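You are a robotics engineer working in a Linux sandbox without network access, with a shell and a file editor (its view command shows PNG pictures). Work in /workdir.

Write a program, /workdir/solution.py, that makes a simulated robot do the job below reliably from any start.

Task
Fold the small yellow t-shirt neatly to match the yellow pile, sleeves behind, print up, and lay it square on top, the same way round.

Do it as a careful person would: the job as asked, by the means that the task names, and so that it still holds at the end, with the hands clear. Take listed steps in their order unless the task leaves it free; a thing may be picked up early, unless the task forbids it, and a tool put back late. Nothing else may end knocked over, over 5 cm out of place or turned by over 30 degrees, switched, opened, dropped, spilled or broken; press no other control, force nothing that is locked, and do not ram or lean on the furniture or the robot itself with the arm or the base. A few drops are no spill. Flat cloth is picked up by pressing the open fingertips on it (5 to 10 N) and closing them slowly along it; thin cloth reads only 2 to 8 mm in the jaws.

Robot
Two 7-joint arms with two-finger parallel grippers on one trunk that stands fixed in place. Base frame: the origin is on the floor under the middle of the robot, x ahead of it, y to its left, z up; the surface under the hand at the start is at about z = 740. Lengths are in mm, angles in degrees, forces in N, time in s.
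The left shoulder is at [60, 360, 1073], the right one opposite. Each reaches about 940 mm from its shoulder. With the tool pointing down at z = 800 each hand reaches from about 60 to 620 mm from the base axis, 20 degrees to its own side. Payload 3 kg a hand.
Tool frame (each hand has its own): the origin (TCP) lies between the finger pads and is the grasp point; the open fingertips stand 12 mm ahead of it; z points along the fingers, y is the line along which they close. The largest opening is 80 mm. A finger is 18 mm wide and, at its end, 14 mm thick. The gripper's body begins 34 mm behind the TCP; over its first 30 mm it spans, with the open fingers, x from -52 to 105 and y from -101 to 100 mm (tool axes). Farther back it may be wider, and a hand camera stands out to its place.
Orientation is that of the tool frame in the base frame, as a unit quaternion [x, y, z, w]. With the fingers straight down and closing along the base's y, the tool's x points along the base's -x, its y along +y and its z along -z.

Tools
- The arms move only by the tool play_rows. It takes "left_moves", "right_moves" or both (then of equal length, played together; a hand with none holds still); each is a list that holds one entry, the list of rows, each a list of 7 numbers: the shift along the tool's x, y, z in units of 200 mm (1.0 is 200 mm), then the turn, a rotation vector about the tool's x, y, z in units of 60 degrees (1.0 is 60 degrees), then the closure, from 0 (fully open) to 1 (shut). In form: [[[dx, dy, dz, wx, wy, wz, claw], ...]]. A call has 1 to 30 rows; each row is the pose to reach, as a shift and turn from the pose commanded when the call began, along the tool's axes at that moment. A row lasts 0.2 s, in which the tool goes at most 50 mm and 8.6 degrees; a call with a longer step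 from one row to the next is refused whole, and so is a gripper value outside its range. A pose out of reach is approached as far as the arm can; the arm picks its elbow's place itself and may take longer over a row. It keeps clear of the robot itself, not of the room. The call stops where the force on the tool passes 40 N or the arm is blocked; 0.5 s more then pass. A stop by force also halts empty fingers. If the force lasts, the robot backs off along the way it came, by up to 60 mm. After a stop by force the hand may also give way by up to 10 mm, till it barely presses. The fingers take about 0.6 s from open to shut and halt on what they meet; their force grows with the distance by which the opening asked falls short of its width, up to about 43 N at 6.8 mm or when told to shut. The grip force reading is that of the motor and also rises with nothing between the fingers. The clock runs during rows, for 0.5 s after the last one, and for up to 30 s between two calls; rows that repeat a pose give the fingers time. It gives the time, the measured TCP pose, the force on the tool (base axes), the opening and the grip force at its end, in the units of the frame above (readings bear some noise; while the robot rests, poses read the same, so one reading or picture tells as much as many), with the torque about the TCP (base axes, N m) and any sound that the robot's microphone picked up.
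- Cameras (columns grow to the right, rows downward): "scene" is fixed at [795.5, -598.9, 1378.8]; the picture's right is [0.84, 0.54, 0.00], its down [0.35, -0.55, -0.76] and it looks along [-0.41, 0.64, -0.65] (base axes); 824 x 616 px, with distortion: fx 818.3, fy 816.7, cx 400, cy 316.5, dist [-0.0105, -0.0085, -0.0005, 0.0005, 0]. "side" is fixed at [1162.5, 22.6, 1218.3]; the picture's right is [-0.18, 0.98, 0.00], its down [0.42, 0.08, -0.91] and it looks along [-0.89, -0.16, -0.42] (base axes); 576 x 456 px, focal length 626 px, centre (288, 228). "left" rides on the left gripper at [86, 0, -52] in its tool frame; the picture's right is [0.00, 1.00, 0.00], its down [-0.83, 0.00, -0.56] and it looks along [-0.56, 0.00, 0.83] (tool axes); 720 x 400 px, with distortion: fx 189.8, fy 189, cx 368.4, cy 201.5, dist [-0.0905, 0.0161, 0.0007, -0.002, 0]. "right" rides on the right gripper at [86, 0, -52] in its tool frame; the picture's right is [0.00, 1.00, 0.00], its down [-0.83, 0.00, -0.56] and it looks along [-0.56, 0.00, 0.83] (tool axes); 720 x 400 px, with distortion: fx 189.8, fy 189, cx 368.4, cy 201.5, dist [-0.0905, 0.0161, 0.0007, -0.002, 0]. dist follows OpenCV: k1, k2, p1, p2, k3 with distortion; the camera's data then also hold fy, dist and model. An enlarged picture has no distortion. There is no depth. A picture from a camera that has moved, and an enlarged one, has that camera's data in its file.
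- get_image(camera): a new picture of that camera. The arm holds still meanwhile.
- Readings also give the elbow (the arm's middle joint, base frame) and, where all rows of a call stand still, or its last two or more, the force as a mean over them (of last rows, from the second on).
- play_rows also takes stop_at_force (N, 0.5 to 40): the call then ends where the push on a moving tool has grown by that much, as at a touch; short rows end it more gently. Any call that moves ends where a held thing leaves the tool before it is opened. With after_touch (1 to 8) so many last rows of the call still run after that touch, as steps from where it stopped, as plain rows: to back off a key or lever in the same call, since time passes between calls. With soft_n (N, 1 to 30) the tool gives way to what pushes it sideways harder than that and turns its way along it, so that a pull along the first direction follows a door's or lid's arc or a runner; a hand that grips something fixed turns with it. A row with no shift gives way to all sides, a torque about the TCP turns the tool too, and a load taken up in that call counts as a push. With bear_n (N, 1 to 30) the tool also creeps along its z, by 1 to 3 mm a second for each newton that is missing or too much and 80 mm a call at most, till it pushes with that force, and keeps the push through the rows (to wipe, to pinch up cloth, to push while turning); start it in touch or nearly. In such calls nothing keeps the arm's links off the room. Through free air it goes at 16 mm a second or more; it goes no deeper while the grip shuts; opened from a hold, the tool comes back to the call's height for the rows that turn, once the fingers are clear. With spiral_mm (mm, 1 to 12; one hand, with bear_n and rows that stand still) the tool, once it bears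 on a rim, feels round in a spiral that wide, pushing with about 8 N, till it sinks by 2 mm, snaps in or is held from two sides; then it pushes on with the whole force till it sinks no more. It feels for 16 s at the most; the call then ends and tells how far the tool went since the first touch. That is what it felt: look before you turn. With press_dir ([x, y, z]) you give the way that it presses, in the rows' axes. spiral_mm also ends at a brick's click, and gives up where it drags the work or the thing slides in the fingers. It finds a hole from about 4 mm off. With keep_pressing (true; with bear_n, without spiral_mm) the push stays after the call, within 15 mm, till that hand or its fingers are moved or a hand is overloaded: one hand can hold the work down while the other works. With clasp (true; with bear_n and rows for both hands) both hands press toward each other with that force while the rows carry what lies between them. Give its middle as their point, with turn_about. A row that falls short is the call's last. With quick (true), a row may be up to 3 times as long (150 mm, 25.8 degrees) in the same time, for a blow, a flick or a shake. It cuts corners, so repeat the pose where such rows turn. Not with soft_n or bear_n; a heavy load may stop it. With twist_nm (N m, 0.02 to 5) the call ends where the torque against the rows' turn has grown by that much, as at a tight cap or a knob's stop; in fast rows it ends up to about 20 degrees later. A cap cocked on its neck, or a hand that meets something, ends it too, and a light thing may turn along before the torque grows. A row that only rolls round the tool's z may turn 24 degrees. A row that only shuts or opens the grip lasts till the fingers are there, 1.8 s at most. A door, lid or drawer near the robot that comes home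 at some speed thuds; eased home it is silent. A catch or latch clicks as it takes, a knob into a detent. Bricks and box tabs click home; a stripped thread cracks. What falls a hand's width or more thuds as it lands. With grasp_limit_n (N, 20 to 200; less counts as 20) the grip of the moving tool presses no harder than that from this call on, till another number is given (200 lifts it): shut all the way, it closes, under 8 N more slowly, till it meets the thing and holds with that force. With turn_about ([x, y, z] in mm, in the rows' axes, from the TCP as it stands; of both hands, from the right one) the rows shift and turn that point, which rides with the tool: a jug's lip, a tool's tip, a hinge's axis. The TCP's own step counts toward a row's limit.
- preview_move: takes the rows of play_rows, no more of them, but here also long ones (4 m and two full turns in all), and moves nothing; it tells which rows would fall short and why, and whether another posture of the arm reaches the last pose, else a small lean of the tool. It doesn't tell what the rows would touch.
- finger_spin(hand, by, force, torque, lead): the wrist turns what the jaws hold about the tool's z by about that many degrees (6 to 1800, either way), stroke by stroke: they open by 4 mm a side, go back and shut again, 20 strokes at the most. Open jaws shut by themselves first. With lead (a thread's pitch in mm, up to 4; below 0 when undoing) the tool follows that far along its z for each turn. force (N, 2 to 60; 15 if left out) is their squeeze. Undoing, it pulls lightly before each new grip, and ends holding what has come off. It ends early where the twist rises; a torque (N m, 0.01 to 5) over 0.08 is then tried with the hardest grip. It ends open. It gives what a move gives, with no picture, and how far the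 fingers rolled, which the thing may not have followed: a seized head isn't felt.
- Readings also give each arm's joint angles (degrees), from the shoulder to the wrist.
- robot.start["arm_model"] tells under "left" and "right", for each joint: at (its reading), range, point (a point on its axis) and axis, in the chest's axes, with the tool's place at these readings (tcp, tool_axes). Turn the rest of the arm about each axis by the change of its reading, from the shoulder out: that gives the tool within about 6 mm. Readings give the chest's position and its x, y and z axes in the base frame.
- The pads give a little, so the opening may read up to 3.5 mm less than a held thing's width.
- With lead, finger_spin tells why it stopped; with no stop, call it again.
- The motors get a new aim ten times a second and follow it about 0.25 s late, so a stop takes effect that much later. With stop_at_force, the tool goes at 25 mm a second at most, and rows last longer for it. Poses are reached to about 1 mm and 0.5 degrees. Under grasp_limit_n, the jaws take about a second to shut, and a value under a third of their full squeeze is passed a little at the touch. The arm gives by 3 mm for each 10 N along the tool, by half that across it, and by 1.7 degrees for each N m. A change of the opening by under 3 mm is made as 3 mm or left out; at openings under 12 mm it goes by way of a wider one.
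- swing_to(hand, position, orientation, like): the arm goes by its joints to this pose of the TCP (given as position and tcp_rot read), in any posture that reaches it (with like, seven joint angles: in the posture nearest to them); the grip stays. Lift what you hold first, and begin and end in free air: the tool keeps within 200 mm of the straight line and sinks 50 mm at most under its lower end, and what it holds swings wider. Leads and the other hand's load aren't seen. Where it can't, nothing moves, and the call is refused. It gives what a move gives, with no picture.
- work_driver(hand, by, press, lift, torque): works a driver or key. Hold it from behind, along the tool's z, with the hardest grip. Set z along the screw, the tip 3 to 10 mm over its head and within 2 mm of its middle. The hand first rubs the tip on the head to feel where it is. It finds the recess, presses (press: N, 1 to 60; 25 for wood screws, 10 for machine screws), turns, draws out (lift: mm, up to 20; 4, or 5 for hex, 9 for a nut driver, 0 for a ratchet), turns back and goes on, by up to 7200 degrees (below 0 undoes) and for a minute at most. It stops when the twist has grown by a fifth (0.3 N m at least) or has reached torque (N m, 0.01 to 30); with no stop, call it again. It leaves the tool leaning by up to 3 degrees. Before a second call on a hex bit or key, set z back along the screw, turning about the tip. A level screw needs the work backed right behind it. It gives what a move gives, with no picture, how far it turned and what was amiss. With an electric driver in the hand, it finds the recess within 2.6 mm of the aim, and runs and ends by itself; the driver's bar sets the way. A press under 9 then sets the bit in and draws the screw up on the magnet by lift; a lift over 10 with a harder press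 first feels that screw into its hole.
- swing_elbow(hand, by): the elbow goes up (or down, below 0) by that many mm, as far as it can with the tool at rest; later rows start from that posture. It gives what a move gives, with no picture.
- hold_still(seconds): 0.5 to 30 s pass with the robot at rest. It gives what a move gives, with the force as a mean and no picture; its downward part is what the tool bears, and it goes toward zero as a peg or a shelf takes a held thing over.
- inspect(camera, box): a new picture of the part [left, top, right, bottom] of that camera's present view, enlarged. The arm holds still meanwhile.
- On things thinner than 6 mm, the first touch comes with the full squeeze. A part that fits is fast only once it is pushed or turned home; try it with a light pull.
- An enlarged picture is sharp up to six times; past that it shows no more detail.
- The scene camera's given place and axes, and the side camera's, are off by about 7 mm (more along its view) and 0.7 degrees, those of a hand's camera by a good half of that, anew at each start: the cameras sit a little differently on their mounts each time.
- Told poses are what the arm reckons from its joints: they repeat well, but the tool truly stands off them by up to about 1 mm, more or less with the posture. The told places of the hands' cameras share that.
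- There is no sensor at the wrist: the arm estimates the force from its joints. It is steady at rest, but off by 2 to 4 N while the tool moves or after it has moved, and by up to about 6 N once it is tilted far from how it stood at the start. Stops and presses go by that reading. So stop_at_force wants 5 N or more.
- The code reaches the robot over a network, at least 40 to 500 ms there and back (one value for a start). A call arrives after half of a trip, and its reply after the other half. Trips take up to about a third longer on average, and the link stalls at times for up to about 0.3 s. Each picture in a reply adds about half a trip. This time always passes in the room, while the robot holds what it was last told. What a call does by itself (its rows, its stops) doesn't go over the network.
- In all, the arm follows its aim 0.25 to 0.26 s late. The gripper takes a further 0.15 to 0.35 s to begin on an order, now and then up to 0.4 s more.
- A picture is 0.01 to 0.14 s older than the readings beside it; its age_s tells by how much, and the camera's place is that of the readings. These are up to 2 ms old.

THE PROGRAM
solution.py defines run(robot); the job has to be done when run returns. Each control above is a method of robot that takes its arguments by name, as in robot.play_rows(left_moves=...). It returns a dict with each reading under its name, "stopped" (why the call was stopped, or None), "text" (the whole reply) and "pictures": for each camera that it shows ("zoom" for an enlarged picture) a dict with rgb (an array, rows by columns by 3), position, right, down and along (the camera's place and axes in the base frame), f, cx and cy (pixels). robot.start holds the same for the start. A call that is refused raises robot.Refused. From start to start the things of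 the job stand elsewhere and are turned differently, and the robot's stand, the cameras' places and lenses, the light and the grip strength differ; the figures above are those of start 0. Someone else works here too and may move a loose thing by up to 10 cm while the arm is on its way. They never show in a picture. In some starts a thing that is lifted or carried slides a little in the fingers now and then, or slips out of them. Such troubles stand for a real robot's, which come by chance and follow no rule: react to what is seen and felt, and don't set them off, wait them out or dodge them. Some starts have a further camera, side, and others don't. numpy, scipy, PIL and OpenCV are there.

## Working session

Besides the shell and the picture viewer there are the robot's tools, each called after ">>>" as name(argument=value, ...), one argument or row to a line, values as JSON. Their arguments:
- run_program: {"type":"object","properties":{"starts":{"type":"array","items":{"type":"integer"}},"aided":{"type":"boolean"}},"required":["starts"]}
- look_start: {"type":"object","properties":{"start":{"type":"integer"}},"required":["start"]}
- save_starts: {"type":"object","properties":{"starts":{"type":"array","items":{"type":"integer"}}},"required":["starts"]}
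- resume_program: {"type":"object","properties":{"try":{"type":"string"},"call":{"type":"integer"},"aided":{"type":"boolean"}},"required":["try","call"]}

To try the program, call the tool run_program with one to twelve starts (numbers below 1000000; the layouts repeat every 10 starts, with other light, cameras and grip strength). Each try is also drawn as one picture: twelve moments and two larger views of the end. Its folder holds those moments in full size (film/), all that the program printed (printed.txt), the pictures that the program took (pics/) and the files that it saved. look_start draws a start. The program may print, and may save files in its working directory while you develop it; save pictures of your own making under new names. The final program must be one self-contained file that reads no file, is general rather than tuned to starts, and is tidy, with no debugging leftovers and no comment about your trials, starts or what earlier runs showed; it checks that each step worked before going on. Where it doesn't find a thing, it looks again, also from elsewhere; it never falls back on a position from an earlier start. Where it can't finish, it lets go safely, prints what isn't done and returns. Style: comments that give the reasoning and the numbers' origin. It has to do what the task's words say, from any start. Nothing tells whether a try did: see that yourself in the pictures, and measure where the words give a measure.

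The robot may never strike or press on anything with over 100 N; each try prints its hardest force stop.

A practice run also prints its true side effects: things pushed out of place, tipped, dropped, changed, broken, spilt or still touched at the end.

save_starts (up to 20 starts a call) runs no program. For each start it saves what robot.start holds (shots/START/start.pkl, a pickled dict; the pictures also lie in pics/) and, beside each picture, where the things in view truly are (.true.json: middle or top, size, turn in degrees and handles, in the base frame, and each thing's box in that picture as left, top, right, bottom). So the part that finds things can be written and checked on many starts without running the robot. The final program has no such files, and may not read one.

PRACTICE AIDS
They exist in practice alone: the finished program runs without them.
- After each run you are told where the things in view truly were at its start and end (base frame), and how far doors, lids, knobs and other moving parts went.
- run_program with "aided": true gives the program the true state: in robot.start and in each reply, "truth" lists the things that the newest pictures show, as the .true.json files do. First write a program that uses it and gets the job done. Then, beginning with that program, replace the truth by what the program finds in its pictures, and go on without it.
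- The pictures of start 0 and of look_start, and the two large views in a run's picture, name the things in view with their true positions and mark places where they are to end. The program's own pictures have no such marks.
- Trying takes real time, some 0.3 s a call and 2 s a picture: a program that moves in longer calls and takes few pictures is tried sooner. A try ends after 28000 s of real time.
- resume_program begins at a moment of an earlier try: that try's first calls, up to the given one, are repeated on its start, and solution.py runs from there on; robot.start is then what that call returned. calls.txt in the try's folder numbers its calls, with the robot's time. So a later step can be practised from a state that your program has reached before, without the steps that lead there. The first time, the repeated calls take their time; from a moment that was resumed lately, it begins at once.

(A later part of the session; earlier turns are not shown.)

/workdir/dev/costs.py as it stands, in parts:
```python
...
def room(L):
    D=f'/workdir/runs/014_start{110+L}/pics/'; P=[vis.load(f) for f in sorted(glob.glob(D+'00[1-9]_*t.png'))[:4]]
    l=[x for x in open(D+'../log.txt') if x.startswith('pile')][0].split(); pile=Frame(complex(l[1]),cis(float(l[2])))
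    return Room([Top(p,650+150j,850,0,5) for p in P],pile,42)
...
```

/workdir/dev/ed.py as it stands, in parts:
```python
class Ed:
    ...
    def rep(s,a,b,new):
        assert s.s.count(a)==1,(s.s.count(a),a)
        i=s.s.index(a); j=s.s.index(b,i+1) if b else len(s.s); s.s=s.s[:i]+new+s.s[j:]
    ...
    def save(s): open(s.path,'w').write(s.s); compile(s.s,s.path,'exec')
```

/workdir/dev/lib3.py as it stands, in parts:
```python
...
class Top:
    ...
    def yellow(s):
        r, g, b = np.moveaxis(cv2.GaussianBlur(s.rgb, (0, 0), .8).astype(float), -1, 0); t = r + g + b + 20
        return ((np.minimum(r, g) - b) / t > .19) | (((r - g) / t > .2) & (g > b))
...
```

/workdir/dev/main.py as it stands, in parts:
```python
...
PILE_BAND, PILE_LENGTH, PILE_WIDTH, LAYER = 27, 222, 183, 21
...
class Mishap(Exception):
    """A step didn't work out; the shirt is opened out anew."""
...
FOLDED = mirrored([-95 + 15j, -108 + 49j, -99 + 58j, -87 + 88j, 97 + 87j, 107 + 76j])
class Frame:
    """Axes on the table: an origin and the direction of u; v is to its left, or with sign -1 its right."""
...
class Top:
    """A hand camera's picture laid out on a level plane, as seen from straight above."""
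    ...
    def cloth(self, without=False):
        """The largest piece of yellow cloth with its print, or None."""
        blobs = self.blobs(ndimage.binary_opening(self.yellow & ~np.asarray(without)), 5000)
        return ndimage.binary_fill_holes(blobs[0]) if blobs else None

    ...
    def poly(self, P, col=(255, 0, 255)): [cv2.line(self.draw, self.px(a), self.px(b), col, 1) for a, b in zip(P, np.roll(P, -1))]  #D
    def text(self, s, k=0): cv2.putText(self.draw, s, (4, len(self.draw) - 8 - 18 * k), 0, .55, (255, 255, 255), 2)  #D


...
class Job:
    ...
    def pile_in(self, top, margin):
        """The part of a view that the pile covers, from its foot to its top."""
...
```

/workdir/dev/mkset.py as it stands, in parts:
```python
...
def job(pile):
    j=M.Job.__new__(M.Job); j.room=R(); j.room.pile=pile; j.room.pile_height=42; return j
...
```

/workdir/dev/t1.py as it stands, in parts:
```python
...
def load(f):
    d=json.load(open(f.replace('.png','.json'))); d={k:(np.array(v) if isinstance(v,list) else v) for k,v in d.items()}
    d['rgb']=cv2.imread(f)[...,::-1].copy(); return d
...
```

```bash
cd /workdir && sed -n 900,1353p dev/main.py
```

```text
    def __init__(self, robot):
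        self.robot, self.arms = robot, Arms(robot)
        self.room, self.shirt, self.let_go_at, self.stacked = None, None, [], False

    # -- looking

    def snap(self, hand, target, half, height=4):
        picture = self.arms.picture(hand, target + half * cis(np.arange(0, 360, 30)), height)
        top = Top(picture, target, half + 60, height, 1.5 if half > 200 else 1)
        if self.arms.truth: [top.mark(complex(*c[:2]), col) for c, col in zip(self.arms.truth['own_corners'] + [self.arms.truth['neck']], [(255, 0, 0)] * 2 + [(0, 0, 255)] * 2 + [(0, 255, 0)])]  #D
        return top

    def look(self, target, half, camera_height, height=4, hand=None):
        """Look with the nearer hand, while the other one keeps out of the picture."""
        hand = hand or min(HANDS, key=lambda h: abs(target - SHOULDER[h]))
        self.arms.move(**self.arms.approach({OTHER[hand]: parked(OTHER[hand]), hand: viewing(hand, target, camera_height)}))
        return self.snap(hand, target, half, height)

    def pile_in(self, top, margin):
        """The part of a view that the pile covers, from its foot to its top."""
        rise = (self.room.pile_height - top.height) / (top.camera_height - top.height)
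        covered = False
        for places in (top.places, top.places + rise * (top.camera - top.places)):
            local = self.room.pile.local(places)
            covered |= (np.abs(local.real) < PILE_LENGTH / 2 + margin) & (np.abs(local.imag) < PILE_WIDTH / 2 + margin)
        return covered

    def shirt_in(self, top):
        # The pile's top is plain yellow in a band along its rim.
        band = self.pile_in(top, -15) & ~self.pile_in(top, -30) & top.seen
        if (band & ~top.yellow).sum() * top.mm ** 2 > 2500:
            save('moved', top.draw)  #D
            raise Mishap('the pile has been moved')
        cloth = top.cloth(without=self.pile_in(top, 20))
        if cloth is None:
            save('lost', top.draw)  #D
            raise Mishap('the shirt is not where it was expected')
        self.shirt = top.places[cloth].mean()
        return cloth

    def find_pile(self, near):
        """Look straight down on the pile.  The height at which its outline fits is its height."""
        picture = self.look(near, 190, 400, 2 * LAYER).picture
        # A shirt is widest halfway up its thickness.
        tops = [Top(picture, near, 250, (layers - 0.5) * LAYER, 2) for layers in range(2, 6)]
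        (pile, miss), top = min(((folded_shirt(top), top) for top in tops), key=lambda f: f[0][1] + f[1].height / 30)
        log('pile', *((pile.origin, deg(pile.axis)) if pile else ()), miss, top.height)  #D
        if pile: top.poly(pile(FOLDED)); save('pile', top.draw)  #D
        if miss > 8:
            raise Mishap('the pile is not to be seen')
        return pile, top.height + LAYER / 2

    def survey(self, shift):
        """Map the table from both hands' cameras, and find the pile and the shirt."""
        arms, pictures = self.arms, []
        for target in (480, 760):
            order = sorted(HANDS, key=lambda hand: SIDE[hand] * arms.place(hand).imag)
            arms.move(**arms.approach({hand: viewing(hand, target + shift + 250j * SIDE[hand], 520) for hand in order}))
            pictures += [self.robot.get_image(camera=hand)['pictures'][hand] for hand in HANDS]
        pile, miss = min((folded_shirt(Top(p, 550, 600, 2 * LAYER, 2.5)) for p in pictures), key=lambda f: f[1])
        log('survey', miss)  #D
        if miss > 14:
            if self.room is None:
                raise Mishap('the pile is not to be seen')
            pile, height = self.room.pile, self.room.pile_height
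        else:
            pile, height = self.find_pile(pile.origin)
        self.room = Room([Top(p, 650 + 150j, 850, 0, 5) for p in pictures], pile, height, self.room)
        m = self.room.map; m.draw[self.room.to_things < 0] = (255, 0, 0); m.draw[abs(self.room.to_edge) < 6] = (0, 255, 0); m.poly(pile(FOLDED)); save('room', m.draw)  #D
        found = []
        for top in (Top(p, 600, 700, 30, 4) for p in pictures):
            cloth = top.cloth(without=self.pile_in(top, 20) | (self.room.map.read(self.room.to_edge, top.places) < -100))
            if cloth is not None:
                found.append(top.places[cloth].mean())
        self.shirt = complex(np.median(np.real(found)), np.median(np.imag(found))) if found else pile.origin
        return bool(found)

    # -- handling

    def stance(self, hand, place, closing, slack=0, turn=0, lean=0):
        """Yaw and lean for a pinch that closes within `slack` degrees of a direction.

        Both fingertips must touch, so the hand leans about the closing line only: by 18
        degrees with the camera going down, by 35 with it going up.  `turn` is still to come.
        """
        off, flip, pitch = np.meshgrid(np.linspace(-slack, slack, 9), 180 * np.arange(-2, 4), np.arange(-18, 36))
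        yaws = deg(closing) - 90 + flip + off
        leans = -pitch * cis(yaws)
        cost = (6 * np.maximum(overstretch(hand, place, 13, leans), 0) + np.abs(leans - lean) + np.abs(off)
                + 0.15 * np.abs(yaws - self.arms.yaw(hand)) + 9 * np.abs(allowed_yaw(hand, place, yaws) - yaws)
                + np.abs(allowed_yaw(hand, place, yaws + turn) - yaws - turn) + 60 * self.room.pile_cost(place, yaws, leans))
        return place, yaws.flat[cost.argmin()], leans.flat[cost.argmin()]

    def pair_cost(self, hand, places, closing=None):
        return self.room.pair_cost(places[::SIDE[hand]], closing)

    def pinch_pair(self, hand, places, closing, slack=0):
        """Pinch two places, the first of them with this hand."""
        left, right = places[::SIDE[hand]]
        self.arms.pinch({h: self.stance(h, place, closing, slack, deg(1j / (left - right)), -8 * SIDE[h] * unit(left - right))
                         for h, place in zip(HANDS, (left, right))}, 48)

    def follow(self, plan, stops):
        """Lift the shirt, lead the hands through stops in the plan's frame and let go."""
        log('lay', plan.mark[0][0], plan.cost, plan.hand, plan.frame(200), deg(plan.frame.axis), plan.frame.sign, 'start v', plan.stops[0].places[0].imag, 'short', plan.short)  #D
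        frame, order, way = plan.frame, slice(None, None, SIDE[plan.hand]), []
        for stop in stops + leaving(stops[-1]):
            places = frame(stop.places)
            # Leaning by 20 degrees, a hand's body comes lower than the pile's top.
            share = np.interp(self.room.map.read(self.room.to_pile, places), [100, 130], [0.4, 1])
            way.append(stop._replace(places=places[order], heights=stop.heights[order], lean=(share * frame.way(stop.lean))[order]))
        held, first = np.array([self.arms.place(hand) for hand in HANDS]), way[0]
        spread = first.places - first.places.mean()
        over = held.mean() + 0.3 * (self.shirt - held.mean()) + spread * unit(3 * unit((held[0] - held[1]) / spread[0]) + 1)
        self.room.last_plan, self.let_go_at = plan.mark, way[-1].places
        self.arms.carry([Stop(over, first.heights - 0.4 * first.heights.max(), speed=45)] + way, loose=1)

    def grips_at(self, top, cloth, corners):
        """Places 20 in from these corners of the cloth."""
        spots = top.places[cloth]
        return self.room.off_pile(np.array([end + 20 * tip(spots, -np.abs(spots - end))[1] for end in corners]))

    # -- opening the shirt out

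    def take_heap(self):
        """Take a little cloth from the top of the heap, which stands about 100 high."""
        top = self.look(self.shirt, 220, 420, 60)
        cloth = self.shirt_in(top)
        place = top.places.flat[top.outside(cloth).argmin()]
        top.mark(place); save('heap', top.draw)  #D
        hand = min(HANDS, key=lambda h: abs(place - SHOULDER[h]))
        _, yaw, lean = self.stance(hand, place, 1j * unit(place - SHOULDER[hand]))
        ways = self.arms.approach({OTHER[hand]: parked(OTHER[hand]), hand: to(place, 150, yaw, lean, 56)})
        ways[hand] += [to(height=70), to(gap=0), to(height=95)]
        self.arms.move((48, 48, 25), **ways)
        if self.arms.has_cloth(hand):
            self.arms.holding.add(hand)

    def take_from_pile(self):
        pile = self.room.pile
        hand = min(HANDS, key=lambda h: abs(pile.origin - SHOULDER[h]))
        outward = unit(pile.origin - SHOULDER[hand])
        self.arms.pinch({hand: (pile(-40), deg(outward), 0)}, 60, self.room.pile_height)
        self.shirt = pile.origin

    def take_corner(self, top, cloth):
        """Take a corner that sticks out and can be pinched; not one that was just held to no avail."""
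        spots = top.places[cloth][::5]
        merit = np.abs(spots - spots.mean()) / 25 - sum(6 / (1 + wall(np.abs(spots - z) - 110, 20)) for z in self.let_go_at)
        hand, cost = min(((hand, self.room.pinch_cost(hand, spots) - merit) for hand in HANDS), key=lambda o: o[1].min())
        end, inward = tip(spots, -cost)
        log('corner', hand, end); top.mark(end, (0, 255, 255), 5); save('corner', top.draw)  #D
        self.take_tip(hand, end, inward)

    def take_tip(self, hand, end, inward):
        place = complex(self.room.off_pile(end + 22 * inward))
        if self.room.pinch_cost(hand, place) > 3 * FEASIBLE:
            raise Mishap('no hand can pinch the shirt where it lies')
        self.arms.pinch({hand: self.stance(hand, place, inward, 60)}, 60)

    def trail(self, hand):
        """Let the shirt hang from one hand, trail it onto the table and give a view of its tail."""
        arms, other = self.arms, OTHER[hand]
        end, way = self.room.plan_trail(hand, self.shirt)
        start, target = end - 480 * way, end - 330 * way
        # Jaws that close along the way leave the cloth free to lie down on either face.
        yaw = min(deg(way) + np.arange(-270, 271, 180), key=lambda y: abs(y - deg(end - SHOULDER[hand])))
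        over = arms.place(hand) + 0.6 * (self.shirt - arms.place(hand))
        over = SHOULDER[hand] + unit(over - SHOULDER[hand]) * np.clip(abs(over - SHOULDER[hand]), 380, 830)
        if other in arms.holding:
            arms.release(other)
        arms.move(**arms.approach({other: parked(other)}), **{
            hand: [to(), to(arms.place(hand) + 0.3 * (over - arms.place(hand)), max(arms.height(hand), 200)),
                   to(over, 560, (yaw + arms.yaw(hand)) / 2, 0)]})
        arms.move((48, 48, 44), **{hand: [to(start, 530, yaw), to(end - 70 * way, 90), to(end)],
                                   other: [to(), viewing(other, target - 100 * way, 480), viewing(other, target - 50 * way, 480)]})
        return self.snap(other, target, 260)

    def take_ends(self):
        """Hand the shirt on from tail to tail, until the hands hold its longest stretch."""
        arms, room = self.arms, self.room
        for turn in range(5):
            hand = min(arms.holding)
            top = self.trail(hand)
            spots, held = top.places[self.shirt_in(top)], arms.place(hand)
            hindrance = np.minimum(*[room.pinch_cost(h, spots) for h in HANDS])
            end, inward = tip(spots, np.abs(spots - held) - 8 * np.maximum(hindrance - 2 * FEASIBLE, 0))
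            length, self.shirt = abs(end - held), (end + held) / 2
            log('TAIL', turn, length); top.mark(end); top.text('%.0f' % length); save('tail', top.draw)  #D
            costs = {h: room.pinch_cost(h, end + 22 * inward) + (h == hand) for h in HANDS}
            # From a sleeve to the far hem corner is 500; the grip and the rise to the hand use
            # up about 40 of that, and a tail that has landed in a bunch up to 70 more.
            if (length > 390 - 60 * (turn > 2) and costs[OTHER[hand]] < 2 * FEASIBLE
                    and clash_cost((held, end)[::SIDE[hand]], (90, 15)[::SIDE[hand]]) < FEASIBLE):
                self.take_tip(OTHER[hand], end, inward)
                return length
            arms.release(hand)
            self.take_tip(min(HANDS, key=costs.get), end, inward)
        raise Mishap("the shirt doesn't hang free")

    def lay_by_ends(self, length):
        plan = self.room.plan_ends(length)
        self.follow(plan, plan.stops)
        self.shirt = plan.frame(200 - 135j)

    def lay_by_hem(self, top, cloth, limit):
        """Hang the shirt by its hem, if that shows with a flaw under the limit, and lay it flat."""
        for flaw, corners in sorted(top.hems(cloth), key=lambda hem: hem[0]):
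            places = self.grips_at(top, cloth, corners)
            hand = min(HANDS, key=lambda h: self.pair_cost(h, places))
            if flaw < 60: log('  hem', np.round(corners), 'flaw', flaw, 'cost', self.pair_cost(hand, places))  #D
            if flaw < limit and self.pair_cost(hand, places) < 2 * FEASIBLE:
                [top.mark(z, (255, 0, 255), 5) for z in corners]; save('hem', top.draw)  #D
                plan = self.room.plan_hem()
                if plan.cost > 1.6 * FEASIBLE:
                    return False
                self.pinch_pair(hand, places, 1j * unit(places[0] - places[1]), 30)
                self.follow(plan, plan.stops)
                self.shirt = plan.frame(200 - 190j)
                return True
        return False

    # -- folding

    def fold_side(self, top, cloth, sides):
        """Hang the shirt by a sleeve's tip and the hem corner under it, lay it on its print and
        turn that side in.  Gives the frame in which it should lie, or None if no side is within reach.

        The hand at the hem is held lower, so that the hem hangs plumb and doesn't fold in.
        """
        room, options = self.room, []
        for side, hand in ((side, hand) for side in sides for hand in HANDS):
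            places, sign = self.grips_at(top, cloth, (side.sleeve, side.hem)), side.frame.sign * (-1 if top.bands(cloth) else 1)
            cost = self.pair_cost(hand, places)
            log('  side', np.round([side.sleeve, side.hem]), 'flaw', side.flaw, 'cost', cost, hand)  #D
            if cost < 2 * FEASIBLE:
                plan, drape = room.plan_side(hand, sign), room.plan_drape(hand, sign)
                if max(plan.cost, drape.cost) < 3 * FEASIBLE:
                    options.append((cost + plan.cost + drape.cost + side.flaw, places, side, plan))
        if not options:
            return None
        _, places, side, plan = min(options, key=lambda option: option[0])
        top.mark(side.sleeve, (0, 255, 255), 5); top.mark(side.hem, (255, 255, 255), 5); top.text('%.0f' % side.flaw, 1); save('side', top.draw)  #D
        self.pinch_pair(plan.hand, places, side.frame.way(1j), 30)
        self.follow(plan, plan.stops + turning(SIDE_GRIPS, crease_at(SIDE_GRIPS.real), plan.short))
        self.shirt = plan.frame(190 - 50j)
        return plan.frame

    def find_crease(self, top, cloth, planned, lenience):
        """If the shirt lies flat with one side turned in: its frame and the crease at the two places to take it."""
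        points = along_outline(FLAT, 8)
        points = points[points.imag < 62]
        sleeve = (points.imag < -137) & (points.real < 185)
        frame = Frame(planned.origin + top.places[cloth].mean() - planned(185 - 45j), planned.axis, planned.sign)
        # Where the shirt touches the pile, its outline can't be told.
        to_pile = top.outside(self.pile_in(top, 20))
        for _ in range(2):
            shown = top.read(to_pile, frame(points)) > 10
            frame, _ = top.fit(cloth, points[shown & ~sleeve & (points.real < 400)], frame)
        misses = np.abs(top.read(top.outside(cloth), frame(points))) * shown
        neck, hem = misses[points.real < 22].mean(), misses[points.real > 400].max()
        seam = misses[(points.real > 185) & (points.real < 390)].max()
        local, us = frame.local(top.places[cloth]), np.arange(50, 351, 50)
        crease = np.array([edges(local, u)[1] for u in us])
        line = np.poly1d(np.polyfit(us, crease, 1))
        end = np.percentile(local.real[np.abs(local.imag - line(380) + 12) < 8], 99.5)
        ends = np.array([CREASES[0].real, min(end, 402) - 20])
        offset = line(ends) - CREASES.imag
        flaws = neck / 8, seam / 18, hem / 24, np.abs(offset).max() / 15, abs(offset[0] - offset[1]) / 20, np.abs(crease - line(us)).max() / 11
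        log('CREASE', 'at', planned.local(frame(200)) - 200, deg(frame.axis / planned.axis) * planned.sign, 'offset', offset, 'flaws', np.array(flaws), 'sleeve', misses[sleeve].max(), 'end', end, crease, 'face up' * len(top.bands(cloth))); top.poly(frame(clipped(FLAT, most=crease_at(FLAT.real)))); top.text(str(offset.round()) + ' %.1f' % max(flaws)); save('crease', top.draw)  #D
        if top.bands(cloth) or max(flaws) > lenience:
            return None
        return frame, ends + 1j * line(ends)

    def drape(self, frame, creases, sign, allowance=0):
        """Take the shirt by a crease and drape it, in a frame of this sign; gives the strip's frame."""
        places = frame(creases - 6j)
        options = [(self.pair_cost(hand, places, frame.way(1j)), self.room.plan_drape(hand, sign)) for hand in HANDS]
        log('page', [(round(float(o[0]), 1), round(o[1].cost, 1)) for o in options])  #D
        cost, plan = min(options, key=lambda option: option[0] + option[1].cost)
        if max(cost, plan.cost) > 3 * FEASIBLE:
            raise Mishap("the hands can't take the crease")
        self.pinch_pair(plan.hand, places, frame.way(1j))
        # Most of this crease's error is made up for by the next, so that the width comes out right.
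        widths = 2 * CREASES.imag + 0.3 * (creases.imag - CREASES.imag) + allowance
        self.follow(plan, draping(creases.real + 1j * CREASES.imag, widths))
        strip = Frame(plan.frame(-2j * crease_at(WAIST)), plan.frame.axis, -sign)
        self.shirt = strip(200)
        return strip

    def measure_strip(self, planned):
        """The strip's frame (by its print), its two edges at some u, its print's slant and its flaw."""
        top = self.look(planned(200), 250, 430, 10)
        cloth = self.shirt_in(top)
        spots, bands = top.places[cloth], top.bands(cloth)
        if not bands:
            save('strip', top.draw)  #D
            raise Mishap('the print is not up')
        local, us = planned.local(spots), np.arange(60, 340, 20)
        axis = unit(planned.way(1 + 1j * np.polyfit(us, [edges(local, u).mean() for u in us], 1)[0]))
        frame = Frame(bands[0].origin - BAND * axis, axis, planned.sign)
        local, us = frame.local(spots), np.array([35, 80, 130, WAIST, 290, 365])
        sides = us[:, None] + 1j * np.array([edges(local, u) for u in us])
        slant = planned.sign * deg((bands[0].axis / axis) ** 2) / 2
        excess, ends = np.diff(sides.imag)[:, 0] - 2 * crease_at(us), np.percentile(local.real, [0.1, 99.9])
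        flaws = excess.max() / 18, -excess[:4].min() / 18, abs(sides.imag[:3].mean()) / 15, abs(slant) / 9, (ends[1] - 402) / 30
        log('STRIP', planned.local(frame.origin), deg(axis / planned.axis), 'slant', slant, 'ends', ends, 'sides', sides.imag.T.round().tolist(), 'excess', excess.round(), 'flaws', np.array(flaws)); top.poly(frame(mirrored([-13 + 85j, 402 + 78j]))); top.text(str(excess.round())); save('strip', top.draw)  #D
        return frame, sides, slant, max(flaws)

    def make_strip(self, frame, creases):
        """Drape the shirt; while the strip is faulty, keep its better crease and make the other anew."""
        frame, sides, slant, flaw = self.measure_strip(self.drape(frame, creases, frame.sign))
        for lenience in (1, 1.2):
            if flaw < lenience:
                return frame, sides, slant
            distances = np.abs(sides.imag)
            better = np.abs(distances - crease_at(sides.real)).mean(0).argmin()
            frame = Frame(frame.origin, frame.axis, frame.sign * (1 if better else -1))
            creases = CREASES.real + 1j * np.interp(CREASES.real, sides.real[:, 0], distances[:, better])
            log('REDO', better, creases)  #D
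            frame, sides, slant, flaw = self.measure_strip(self.drape(frame, creases, -frame.sign))
        if flaw > 1.5:
            raise Mishap("the sides don't fold evenly")
        return frame, sides, slant

    def stack(self, frame, sides, slant):
        """Take the strip across its middle and trail it onto the pile, hem half under."""
        arms, pile, floor = self.arms, self.room.pile, self.room.pile_height
        # Along the lettering, so that a sheared strip hangs square; 18 in from its edges.
        across = sides[3].imag + [18, -18]
        held = frame(WAIST + 1j * across.mean() + 1j * (across - across.mean()) * cis(slant))[::int(frame.sign)]
        leftward, middle = unit(held[0] - held[1]), held.mean()
        apart = np.array([1, -1]) * abs(held[0] - middle)
        log('waist cost', float(self.room.waist_cost(held)))  #D
        if self.room.waist_cost(held) > 4 * FEASIBLE:
            raise Mishap("the hands can't take the strip")
        # The cameras look outward, where there is room for them.
        arms.pinch({hand: (place, deg(leftward / 1j) - 90 * SIDE[hand], -APART * SIDE[hand] * leftward)
                    for hand, place in zip(HANDS, held)}, 50, 2, fresh=True)
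        final = -1j * pile.axis

        def stop(u, height, gap=0, speed=22):
            return Stop(pile(u) + apart * final, floor + height, 0, gap, speed)

        turned = middle + apart * leftward * (final / leftward) ** 0.25
        self.stacked = True
        arms.carry([Stop(held, 110, speed=35), Stop(turned, floor + 255, speed=35), stop(-125, 262, speed=35)], APART + 4, loose=2)
        self.film()  #D
        arms.carry([stop(-132, 241), stop(-112, 209), stop(0, 103), stop(86, 38), stop(86, 32), stop(86, 32, 45),
                    stop(106, 32, 45), stop(106, 150, 45, 40)], APART)
        self.shirt = pile.origin

    def film(self):  #D
        for cam in ('scene', 'side'):  #D
            if cam in self.robot.start.get('pictures', {}): save(cam, self.robot.get_image(camera=cam)['pictures'][cam]['rgb'])  #D

    def check_stack(self):
        """How far the shirt on the pile is from neat; 1 is as much as may pass."""
        pile = self.room.pile
        top = self.look(pile.origin, 190, 420, self.room.pile_height + 15)
        cloth = top.cloth()
        if cloth is None or not top.bands(cloth):
            return np.inf
        local, band = pile.local(top.places[cloth]), top.bands(cloth)[0]
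        ends, sides = np.percentile(local.real, [0.1, 99.9]), np.percentile(local.imag, [0.1, 99.9])
        rims = np.array([edges(local, u) for u in np.arange(-70, 71, 20)])
        flaws = (np.abs(ends - np.array([-1, 1]) * PILE_LENGTH / 2).max() / 20, np.abs(np.abs(sides) - PILE_WIDTH / 2).max() / 20,
                 abs(np.ptp(ends) - PILE_LENGTH) / 18, abs(np.ptp(sides) - PILE_WIDTH) / 20,
                 np.abs(sides - np.median(rims, axis=0)).max() / 14, abs(pile.local(band.origin).imag - sides.mean()) / 18,
                 abs(deg((band.axis / pile.axis) ** 2)) / 2 / 9)
        log('END', ends, sides, 'size', np.ptp(ends).round(), np.ptp(sides).round(), 'band', np.round(pile.local(band.origin)), 'flaws', np.array(flaws), 'top', self.arms.truth and self.arms.truth['top_z']); top.poly(pile(FOLDED)); top.text('%.0fx%.0f %.1f' % (np.ptp(ends), np.ptp(sides), max(flaws))); save('end', top.draw); self.film()  #D
        return max(flaws)

    # -- the whole

    def attempt(self, number):
        arms, last, planned, lays = self.arms, None, None, 0
        if not arms.holding:
            found = self.survey((0, 120j, -120j, -100)[number % 4])
            if self.stacked and not found:
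                self.take_from_pile()
            elif number == 0:
                self.take_heap()
        while arms.reading['t'] < TIME_LIMIT:
            if arms.holding:
                self.lay_by_ends(self.take_ends())
                last, planned, lays = 'ends', None, 0
            top = self.look(self.shirt, 320, 520)
            cloth = self.shirt_in(top)
            # The longer it takes, the less exacting is the choice.
            crease = planned and self.find_crease(top, cloth, planned, 1 + arms.reading['t'] / 2000)
            if crease:
                strip = self.make_strip(*crease)
                self.room.put_pile(*self.find_pile(self.room.pile.origin))
                self.stack(*strip)
                if self.check_stack() < 1:
                    return True
                self.take_from_pile()
                continue
            lays += 1
            last, planned = self.unfurl(top, cloth, last) if lays < 5 else (None, None)
            if not last:
                self.take_corner(top, cloth)
        return False

    def unfurl(self, top, cloth, last):
        """Take the shirt by the edge that shows best, a side or the hem; gives which, and a side's frame.

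        A flat side has a flaw under 9 and a flat hem one under 30.  Worse ones are worth a try
        only where the shirt was just laid by its ends or its hem.
        """
        sides, fresh = top.sides(cloth), last in ('ends', 'hem')
        for least, most, hem_limit in ((0, 9, 30), (9, 17 if fresh else 13, 45 * fresh)):
            planned = self.fold_side(top, cloth, [side for side in sides if least <= side.flaw < most])
            if planned:
                return 'side', planned
            if last != 'hem' and self.lay_by_hem(top, cloth, hem_limit):
                return 'hem', None
        return None, None

    def let_go(self):
        arms = self.arms
        for hand in sorted(arms.holding):
            arms.release(hand)
        order = sorted(HANDS, key=lambda hand: SIDE[hand] * arms.place(hand).imag)
        arms.move(**arms.approach({hand: parked(hand) for hand in order}))

    def recover(self, again):
        """After a mishap a hand that still holds the shirt goes on with it, unless that has just failed."""
        self.arms.take_stock()
        if self.room and self.room.last_plan:
            self.room.failed_plans.append(self.room.last_plan)
        if again or len(self.arms.holding) == 2:
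            try:
                self.let_go()
            except Mishap:
                self.arms.take_stock()


def run(robot):
    job, done, failed_at = Job(robot), False, -np.inf
    for number in range(20):
        try:
            done = job.attempt(number)
        except SystemExit: return  #D
        except Mishap as mishap:
            print('Starting over:', mishap)
            log('MISHAP', mishap)  #D
            job.recover(job.arms.reading['t'] < failed_at + 20)
            failed_at = job.arms.reading['t']
        if done or job.arms.reading['t'] > TIME_LIMIT:
            break
    job.recover(True)
    print('The shirt lies folded on the pile.' if done else 'Not done: the shirt is not folded and on the pile.')
```

```bash
cd /workdir && cat dev/mkset.py && cat dev/ed.py && cat dev/mockall.sh && sed -n 1,60p dev/tdec.py
```

```text
import sys,os,glob,pickle,ast; sys.path.insert(0,'/workdir/dev'); os.chdir('/workdir/w')
import numpy as np, vis, main as M
from main import *
class R: pass
def job(pile):
    j=M.Job.__new__(M.Job); j.room=R(); j.room.pile=pile; j.room.pile_height=42; return j
if __name__=='__main__':
  S=[]
  for d in sorted(sum([glob.glob(f'/workdir/runs/{r}_*') for r in sys.argv[1:]],[])):
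    L=open(d+'/log.txt').read().split('\n'); l=[x for x in L if x.startswith('pile')][0].split(); pile=Frame(complex(l[1]),cis(float(l[2])))
    T=[ast.literal_eval(x[9:]) for x in L if x.startswith('   truth')]; last=None
    for f in sorted(glob.glob(d+'/pics/*zoom.png')):
        p=vis.load(f); h=p['position'][2]-740
        if not (500<h<545 or 425<h<436 or 450<h<470): continue
        t=Top(p,600+100j,650,4,5); c=t.cloth(without=job(pile).pile_in(t,20))
        if c is None: continue
        mid=t.places[c].mean(); t=Top(p,mid,380,4,1.5); c=t.cloth(without=job(pile).pile_in(t,20))
        if c is None: continue
        o=t.outside(c); P=[np.array([complex(*q[:2]) for q in x['own_corners']+[x['neck']]]) for x in T]
        k=int(np.argmin([np.maximum(t.read(o,q),0).sum()+np.abs(t.read(o,q)).min()+.3*abs(q.mean()-mid)+.15*np.abs(t.read(o,q)).mean() for q in P]))
        if last==tuple(P[k]): continue
        last=tuple(P[k]); S.append(dict(f=f,name=d.split('start')[1]+'-'+os.path.basename(f)[:3],mid=mid,pile=(pile.origin,pile.axis),truth=P[k],h=h))
  pickle.dump(S,open('/workdir/w/set_%s.pkl'%'_'.join(sys.argv[1:]),'wb')); print(len(S))
class Ed:
    def __init__(s,path='/workdir/dev/main.py'): s.path=path; s.s=open(path).read()
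    def rep(s,a,b,new):
        assert s.s.count(a)==1,(s.s.count(a),a)
        i=s.s.index(a); j=s.s.index(b,i+1) if b else len(s.s); s.s=s.s[:i]+new+s.s[j:]
    def sub(s,a,b):
        assert s.s.count(a)==1,(s.s.count(a),a); s.s=s.s.replace(a,b)
    def save(s): open(s.path,'w').write(s.s); compile(s.s,s.path,'exec')
for s in "$@"; do for fc in "0 1" "1 -1" "1 0"; do
python3 dev/mock.py $s $fc 2>&1 | tail -2 | tr '\n' ' ' | sed 's/The shirt lies folded on the pile./OK/' | cut -c1-150; echo -n " [$fc] "; grep -E "^(lay|waist|MISHAP|REDO)|REACH|room -" w/mock$s/log.txt | awk '/^lay/{printf "%s %s %s v%s s%s; ", $2,$3,substr($4,1,1),$10,$12; next} {printf "%s; ", $0}' | cut -c1-330; done; done
import sys,os,pickle; sys.path.insert(0,'/workdir/dev')
from mkset import *
ims=[]; ok=0
for s in pickle.load(open('/workdir/w/set_%s.pkl'%sys.argv[1],'rb')):
    if s['h']<500: continue
    t=Top(vis.load(s['f']),s['mid'],330,4,1.5); c=t.cloth(without=job(Frame(*s['pile'])).pile_in(t,20)); T=s['truth']
    O=[(x.flaw,'S',x.sleeve,x.hem) for x in t.sides(c)]+[(8+f/6,'H',a,b) for f,(a,b) in t.hems(c) if f<45]
    O=[o for o in O if o[0]<20]
    if O:
        f,k,a,b=min(O,key=lambda o:o[0]); P=[(2,1),(3,0)]+([(0,1),(1,0),(1,2),(0,3)] if k=='H' else [])
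        err=min(max(abs(a-T[i]),abs(b-T[j])) for i,j in P)
        if err<45: ok+=1; continue
        t.mark(a,(0,255,255),7); t.mark(b,(255,255,255),7); t.text('%s %.0f e%.0f'%(k,f,err),1)
    for q,col in zip(T,[(255,0,0)]*2+[(0,0,255)]*2+[(0,255,0)]): t.mark(q,col,4)
    t.text(s['name']); ims.append(cv2.resize(t.draw[...,::-1],(260,260),interpolation=cv2.INTER_AREA))
print(ok,len(ims)); ims+=[np.zeros_like(ims[0])]*(-len(ims)%7); cv2.imwrite('m.png',np.vstack([np.hstack(ims[i:i+7]) for i in range(0,len(ims),7)]))
```

```bash
cd /workdir && python3 - <<'E'
import sys; sys.path.insert(0,'dev')
from ed import Ed
e=Ed()
e.rep("    def shirt_in(self, top):","        cloth = top.cloth(without=self.pile_in(top, 20))\n        if cloth is None:\n            save('lost'",'''    def pile_has_moved(self, top):
        """Whether a good part of its top is no longer yellow cloth, or print within that."""
        rise = (self.room.pile_height - 5 - top.height) / (top.camera_height - top.height)
        local = self.room.pile.local(top.places + rise * (top.camera - top.places))
        within = (np.abs(local.real) < PILE_LENGTH / 2 - 20) & (np.abs(local.imag) < PILE_WIDTH / 2 - 20)
        self._miss = (within & ~ndimage.binary_fill_holes(top.yellow | ~top.seen)).sum() * top.mm ** 2  #D
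        return (within & ~ndimage.binary_fill_holes(top.yellow | ~top.seen)).sum() * top.mm ** 2 > 2000

    def shirt_in(self, top):
        # A hand that holds the shirt may hide the pile.
        if not self.arms.holding and self.pile_has_moved(top):
            save('moved', top.draw)  #D
            raise Mishap('the pile has been moved')
''')
e.save()
E
cat > dev/tmoved.py <<'E'
import sys,os,pickle; sys.path.insert(0,'/workdir/dev')
from mkset import *
R=[]
for s in pickle.load(open('/workdir/w/set_014_015.pkl','rb')):
    if 450<s['h']<470: continue
    t=Top(vis.load(s['f']),s['mid'],380,4,1.5); j=job(Frame(*s['pile'])); j.pile_has_moved(t); a=j._miss
    j=job(Frame(s['pile'][0]+50j,s['pile'][1])); j.pile_has_moved(t); R.append((a,j._miss,s['name']))
R.sort(); print(len(R)); print(R[-12:]); print(np.percentile([r[1] for r in R],[10,25,50,75]))
E
python3 dev/tmoved.py; grep -n "744\|pile" dev/mock.py | head
```

```text
111
[(np.float64(5697.0), np.float64(9814.5), '114-087'), (np.float64(5751.0), np.float64(10473.75), '118-090'), (np.float64(6066.0), np.float64(10514.25), '118-078'), (np.float64(6392.25), np.float64(8091.0), '110-095'), (np.float64(6421.5), np.float64(9744.75), '136-052'), (np.float64(6538.5), np.float64(9416.25), '117-104'), (np.float64(6738.75), np.float64(10113.75), '114-097'), (np.float64(6855.75), np.float64(11441.25), '119-056'), (np.float64(6900.75), np.float64(9542.25), '131-110'), (np.float64(7148.25), np.float64(9186.75), '117-115'), (np.float64(7166.25), np.float64(9963.0), '112-080'), (np.float64(8059.5), np.float64(10329.75), '114-076')]
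[3370.5 4318.9 5305.5 6790.5]
39:        for P,col in s.polys+PILE: cv2.fillPoly(im,[vis.project(p,np.column_stack([P.real,P.imag,np.full(len(P),744)])).round().astype(np.int32)],col)
57:    if self.room: PILE[:]=[(self.room.pile(M.FOLDED),Y)]
58:import glob; ZN,ZH=[os.path.basename(f) for f in sorted(glob.glob(D+'*zoom.png'))[:2]]; wrap(M.Job,'find_pile',real(ZN),fake); wrap(M.Job,'take_heap',real(ZH),fake)
```

```bash
cd /workdir && cat > dev/tmoved.py <<'E'
import sys,os,pickle; sys.path.insert(0,'/workdir/dev')
from mkset import *
R=[];ims=[]
for s in pickle.load(open('/workdir/w/set_014_015.pkl','rb')):
    if 450<s['h']<470: continue
    t=Top(vis.load(s['f']),s['mid'],380,4,1.5); j=job(Frame(*s['pile'])); j.pile_has_moved(t); a=j._miss
    if a>2000 and len(ims)<12:
        d=t.draw.copy(); d[~t.seen]//=3; d[~t.yellow&j.pile_in(t,0)&t.seen]=(255,0,255); t.draw=d; t.poly(j.room.pile(FOLDED),(0,255,0)); t.text(s['name']+' %d'%a); ims.append(cv2.resize(t.draw[...,::-1],(330,330)))
    R.append((a,s['name']))
R.sort(); print(np.round([r[0] for r in R]))
cv2.imwrite('m.png',np.vstack([np.hstack(ims[i:i+4]) for i in range(0,12,4)]))
E
python3 dev/tmoved.py
```

```text
[   0.    0.    0.    0.    0.    0.    0.    0.    0.    0.    0.    0.    0.    0.    0.    0.    0.    0.    0.    0.    0.    0.    0.    0.    0.    0.    0.    0.    0.    0.    0.    0.    0.    0.    0.    0.
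    0.    0.    0.    0.    0.    0.    0.    0.    0.    0.    0.    0.    0.    0.    0.    0.    0.    0.    0.    0.    0.    0.    0.    2.    2.    2.    4.    4.    4.    4.    4.    4.    7.    7.    9.    9.
   14.   16.   16.   22.   61.   74.   81.   83.  140.  144.  151. 2763. 2812. 2846. 2866. 2891. 3013. 3188. 3411. 4424. 4707. 4756. 5094. 5231. 5270. 5350. 5492. 5697. 5751. 6066. 6392. 6422. 6538. 6739. 6856. 6901.
 7148. 7166. 8060.]
```

View /workdir/w/m.png

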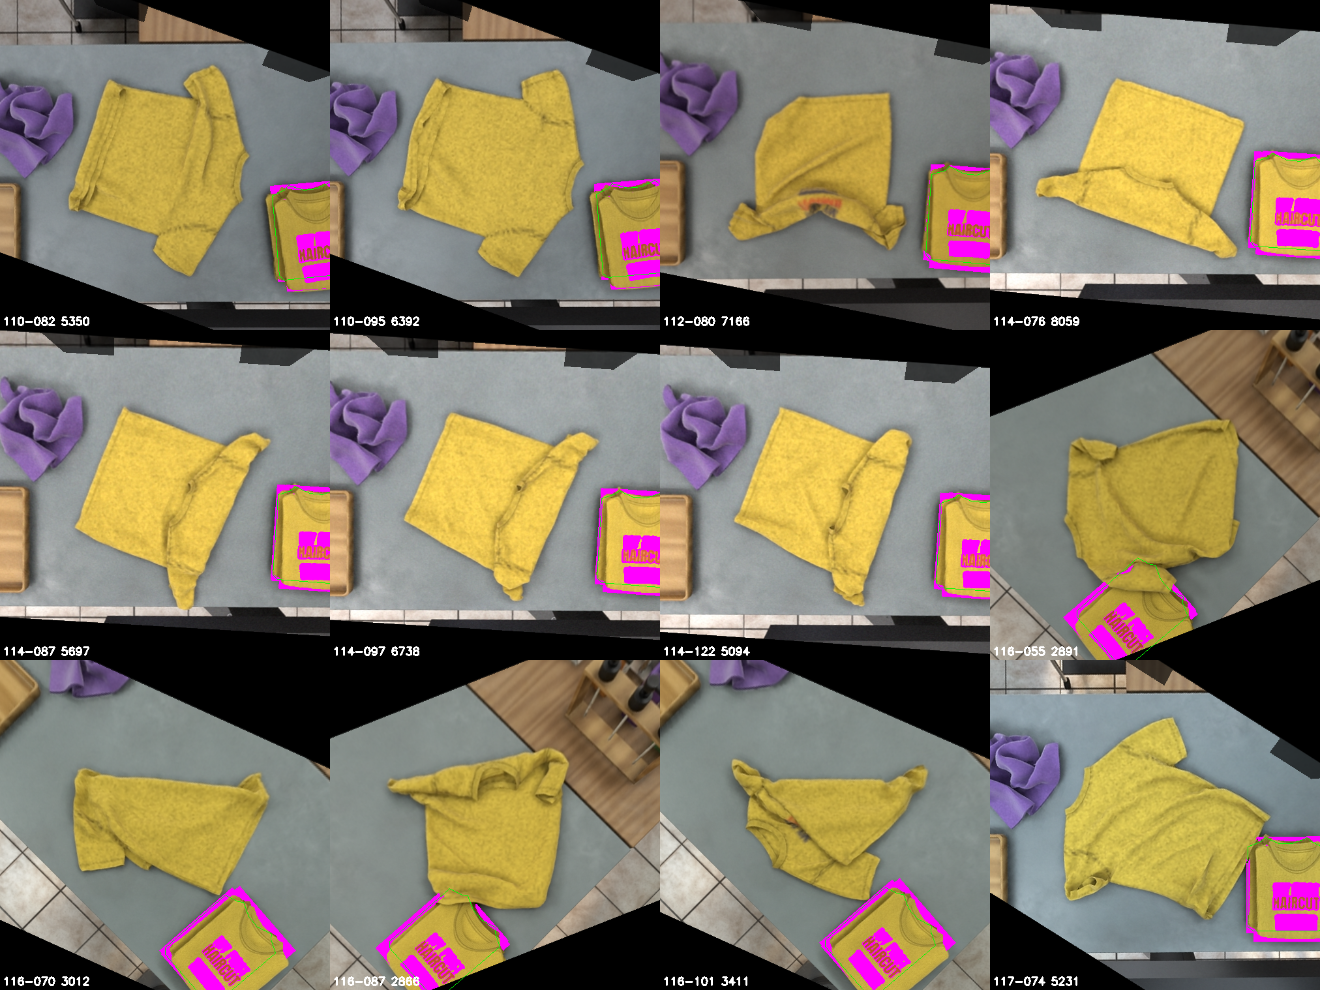

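```bash
cd /workdir && python3 - <<'E'
import sys; sys.path.insert(0,'dev')
from ed import Ed
e=Ed()
e.rep("    def pile_has_moved(self, top):","    def shirt_in(self, top):",'''    def pile_has_moved(self, top):
        """Whether a good part of its top, beside the print, is no longer yellow."""
        rise = (self.room.pile_height - 5 - top.height) / (top.camera_height - top.height)
        local = self.room.pile.local(top.places + rise * (top.camera - top.places))
        plain = (np.abs(local.real) < PILE_LENGTH / 2 - 15) & (np.abs(local.imag) < PILE_WIDTH / 2 - 12)
        plain &= (np.abs(local.imag) > 64) | (local.real < -45)
        self._miss = (plain & top.seen & ~top.yellow).sum() * top.mm ** 2  #D
        return (plain & top.seen & ~top.yellow).sum() * top.mm ** 2 > 1500

''')
e.save()
E
cat > dev/tmoved.py <<'E'
import sys,os,pickle; sys.path.insert(0,'/workdir/dev')
from mkset import *
R=[]
for s in pickle.load(open('/workdir/w/set_014_015.pkl','rb')):
    if 450<s['h']<470: continue
    t=Top(vis.load(s['f']),s['mid'],380,4,1.5); j=job(Frame(*s['pile'])); j.pile_has_moved(t); a=j._miss
    j=job(Frame(s['pile'][0]+50j,s['pile'][1])); j.pile_has_moved(t); R.append((a,j._miss,s['name']))
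R.sort(); print(len(R)); print([(int(a),n) for a,b,n in R[-12:]]); print(np.percentile([r[1] for r in R],[10,25,50,75]))
E
python3 dev/tmoved.py; sed -i 's/for P,col in s.polys+PILE: cv2.fillPoly(im,\[vis.project(p,np.column_stack(\[P.real,P.imag,np.full(len(P),744)\]))/for k_,(P,col) in enumerate(s.polys+PILE): cv2.fillPoly(im,[vis.project(p,np.column_stack([P.real,P.imag,np.full(len(P),744 if k_<len(s.polys) else 772)]))/' dev/mock.py; time bash dev/mockall.sh 40 43 46 42
```

```text
111
[(657, '136-132'), (657, '110-040'), (663, '110-116'), (675, '116-055'), (690, '127-092'), (693, '136-052'), (695, '136-035'), (722, '136-098'), (803, '131-098'), (825, '131-126'), (864, '110-071'), (897, '131-035')]
[3613.5 4233.4 5143.5 5663.2]
OK 40 cpu 5.3 robot 153 
 [0 1] ends 2.18 l v-340.0 s0; side 2.1 l v-275.0 s0; drape 0.93 l v-250.0 s0; waist cost 0.31; 
OK 40 cpu 3.1 robot 153 
 [1 -1] ends 2.18 l v-340.0 s0; side 1.4 r v-275.0 s0; drape 1.37 r v-250.0 s0; waist cost 0.69; 
OK 40 cpu 5.1 robot 177 
 [1 0] ends 2.18 l v-340.0 s0; hem 1.21 l v-415.0 s0; side 1.4 r v-275.0 s0; drape 1.37 r v-250.0 s0; waist cost 0.69; 
OK 43 cpu 3.2 robot 154 
 [0 1] ends 13.34 l v-340.0 s0; side 6.75 l v-225.0 s0; drape 13.5 l v-250.0 s0; waist cost 1.74; 
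OK 43 cpu 4.4 robot 185 
 [1 -1] ends 13.34 l v-340.0 s0; ends 13.34 l v-340.0 s0; side 8.85 l v-175.0 s85; drape 11.12 l v-250.0 s0; waist cost 3.67; 
Not done: the shirt is not folded and on the pile. 43 cpu 26.2 robot 398 
 [1 0] ends 13.34 l v-340.0 s0; hem 9.61 l v-415.0 s0; ends 13.34 l v-340.0 s0; hem 9.61 l v-415.0 s0; ends 13.34 l v-340.0 s0; hem 9.61 l v-415.0 s0; ends 13.34 l v-340.0 s0; hem 9.61 l v-415.0 s0; ends 13.34 l v-340.0 s0; hem 9.61 l v-415.0 s0; ends 13.34 l v-340.0 s0; hem 9.61 l v-415.0 s0; 
Not done: the shirt is not folded and on the pile. 46 cpu 30.8 robot 388 
 [0 1] ends 11.15 l v-270.0 s0;    room -32.3 26 35;    room -50.06 27 34; MISHAP the arms would meet;    room -31.65 26 35;    room -48.88 27 34; MISHAP the arms would meet;    room -31.65 26 35;    room -48.88 27 34; MISHAP the arms would meet;    room -31.65 26 35;    room -48.88 27 34; MISHAP the arms would meet;    room -31.65 26 
Not done: the shirt is not folded and on the pile. 46 cpu 24.3 robot 389 
 [1 -1] ends 11.15 l v-270.0 s0; side 8.22 r v-225.0 s60; MISHAP the pile has been moved; ends 11.24 l v-270.0 s0;    room -32.3 26 35;    room -50.06 27 34; MISHAP the arms would meet;    room -31.65 26 35;    room -48.88 27 34; MISHAP the arms would meet;    room -31.65 26 35;    room -48.88 27 34; MISHAP the arms would meet;    room 
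 [1 0] ends 11.15 l v-270.0 s0; ends 11.24 l v-270.0 s0; ends 11.24 l v-270.0 s0; ends 11.24 l v-270.0 s0; ends 11.24 l v-270.0 s0; ends 11.24 l v-270.0 s0; ends 11.24 l v-270.0 s0; ends 11.24 l v-270.0 s0; ends 11.24 l v-270.0 s0; ends 11.24 l v-270.0 s0; ends 11.24 l v-270.0 s0; 
OK 42 cpu 3.4 robot 147 
 [0 1] ends 5.56 l v-340.0 s0; side 4.72 l v-225.0 s60; drape 5.55 l v-250.0 s0; waist cost 0.67; 
OK 42 cpu 3.4 robot 151 
 [1 -1] ends 5.56 l v-340.0 s0; side 4.72 l v-225.0 s60; drape 5.55 l v-250.0 s0; waist cost 0.67; 
OK 42 cpu 4.1 robot 175 
 [1 0] ends 5.56 l v-340.0 s0; hem 3.98 l v-415.0 s0; side 2.75 r v-275.0 s0; drape 4.54 r v-250.0 s0; waist cost 2.96; 
real	2m11.630s
user	2m11.876s
sys	0m3.048s
```

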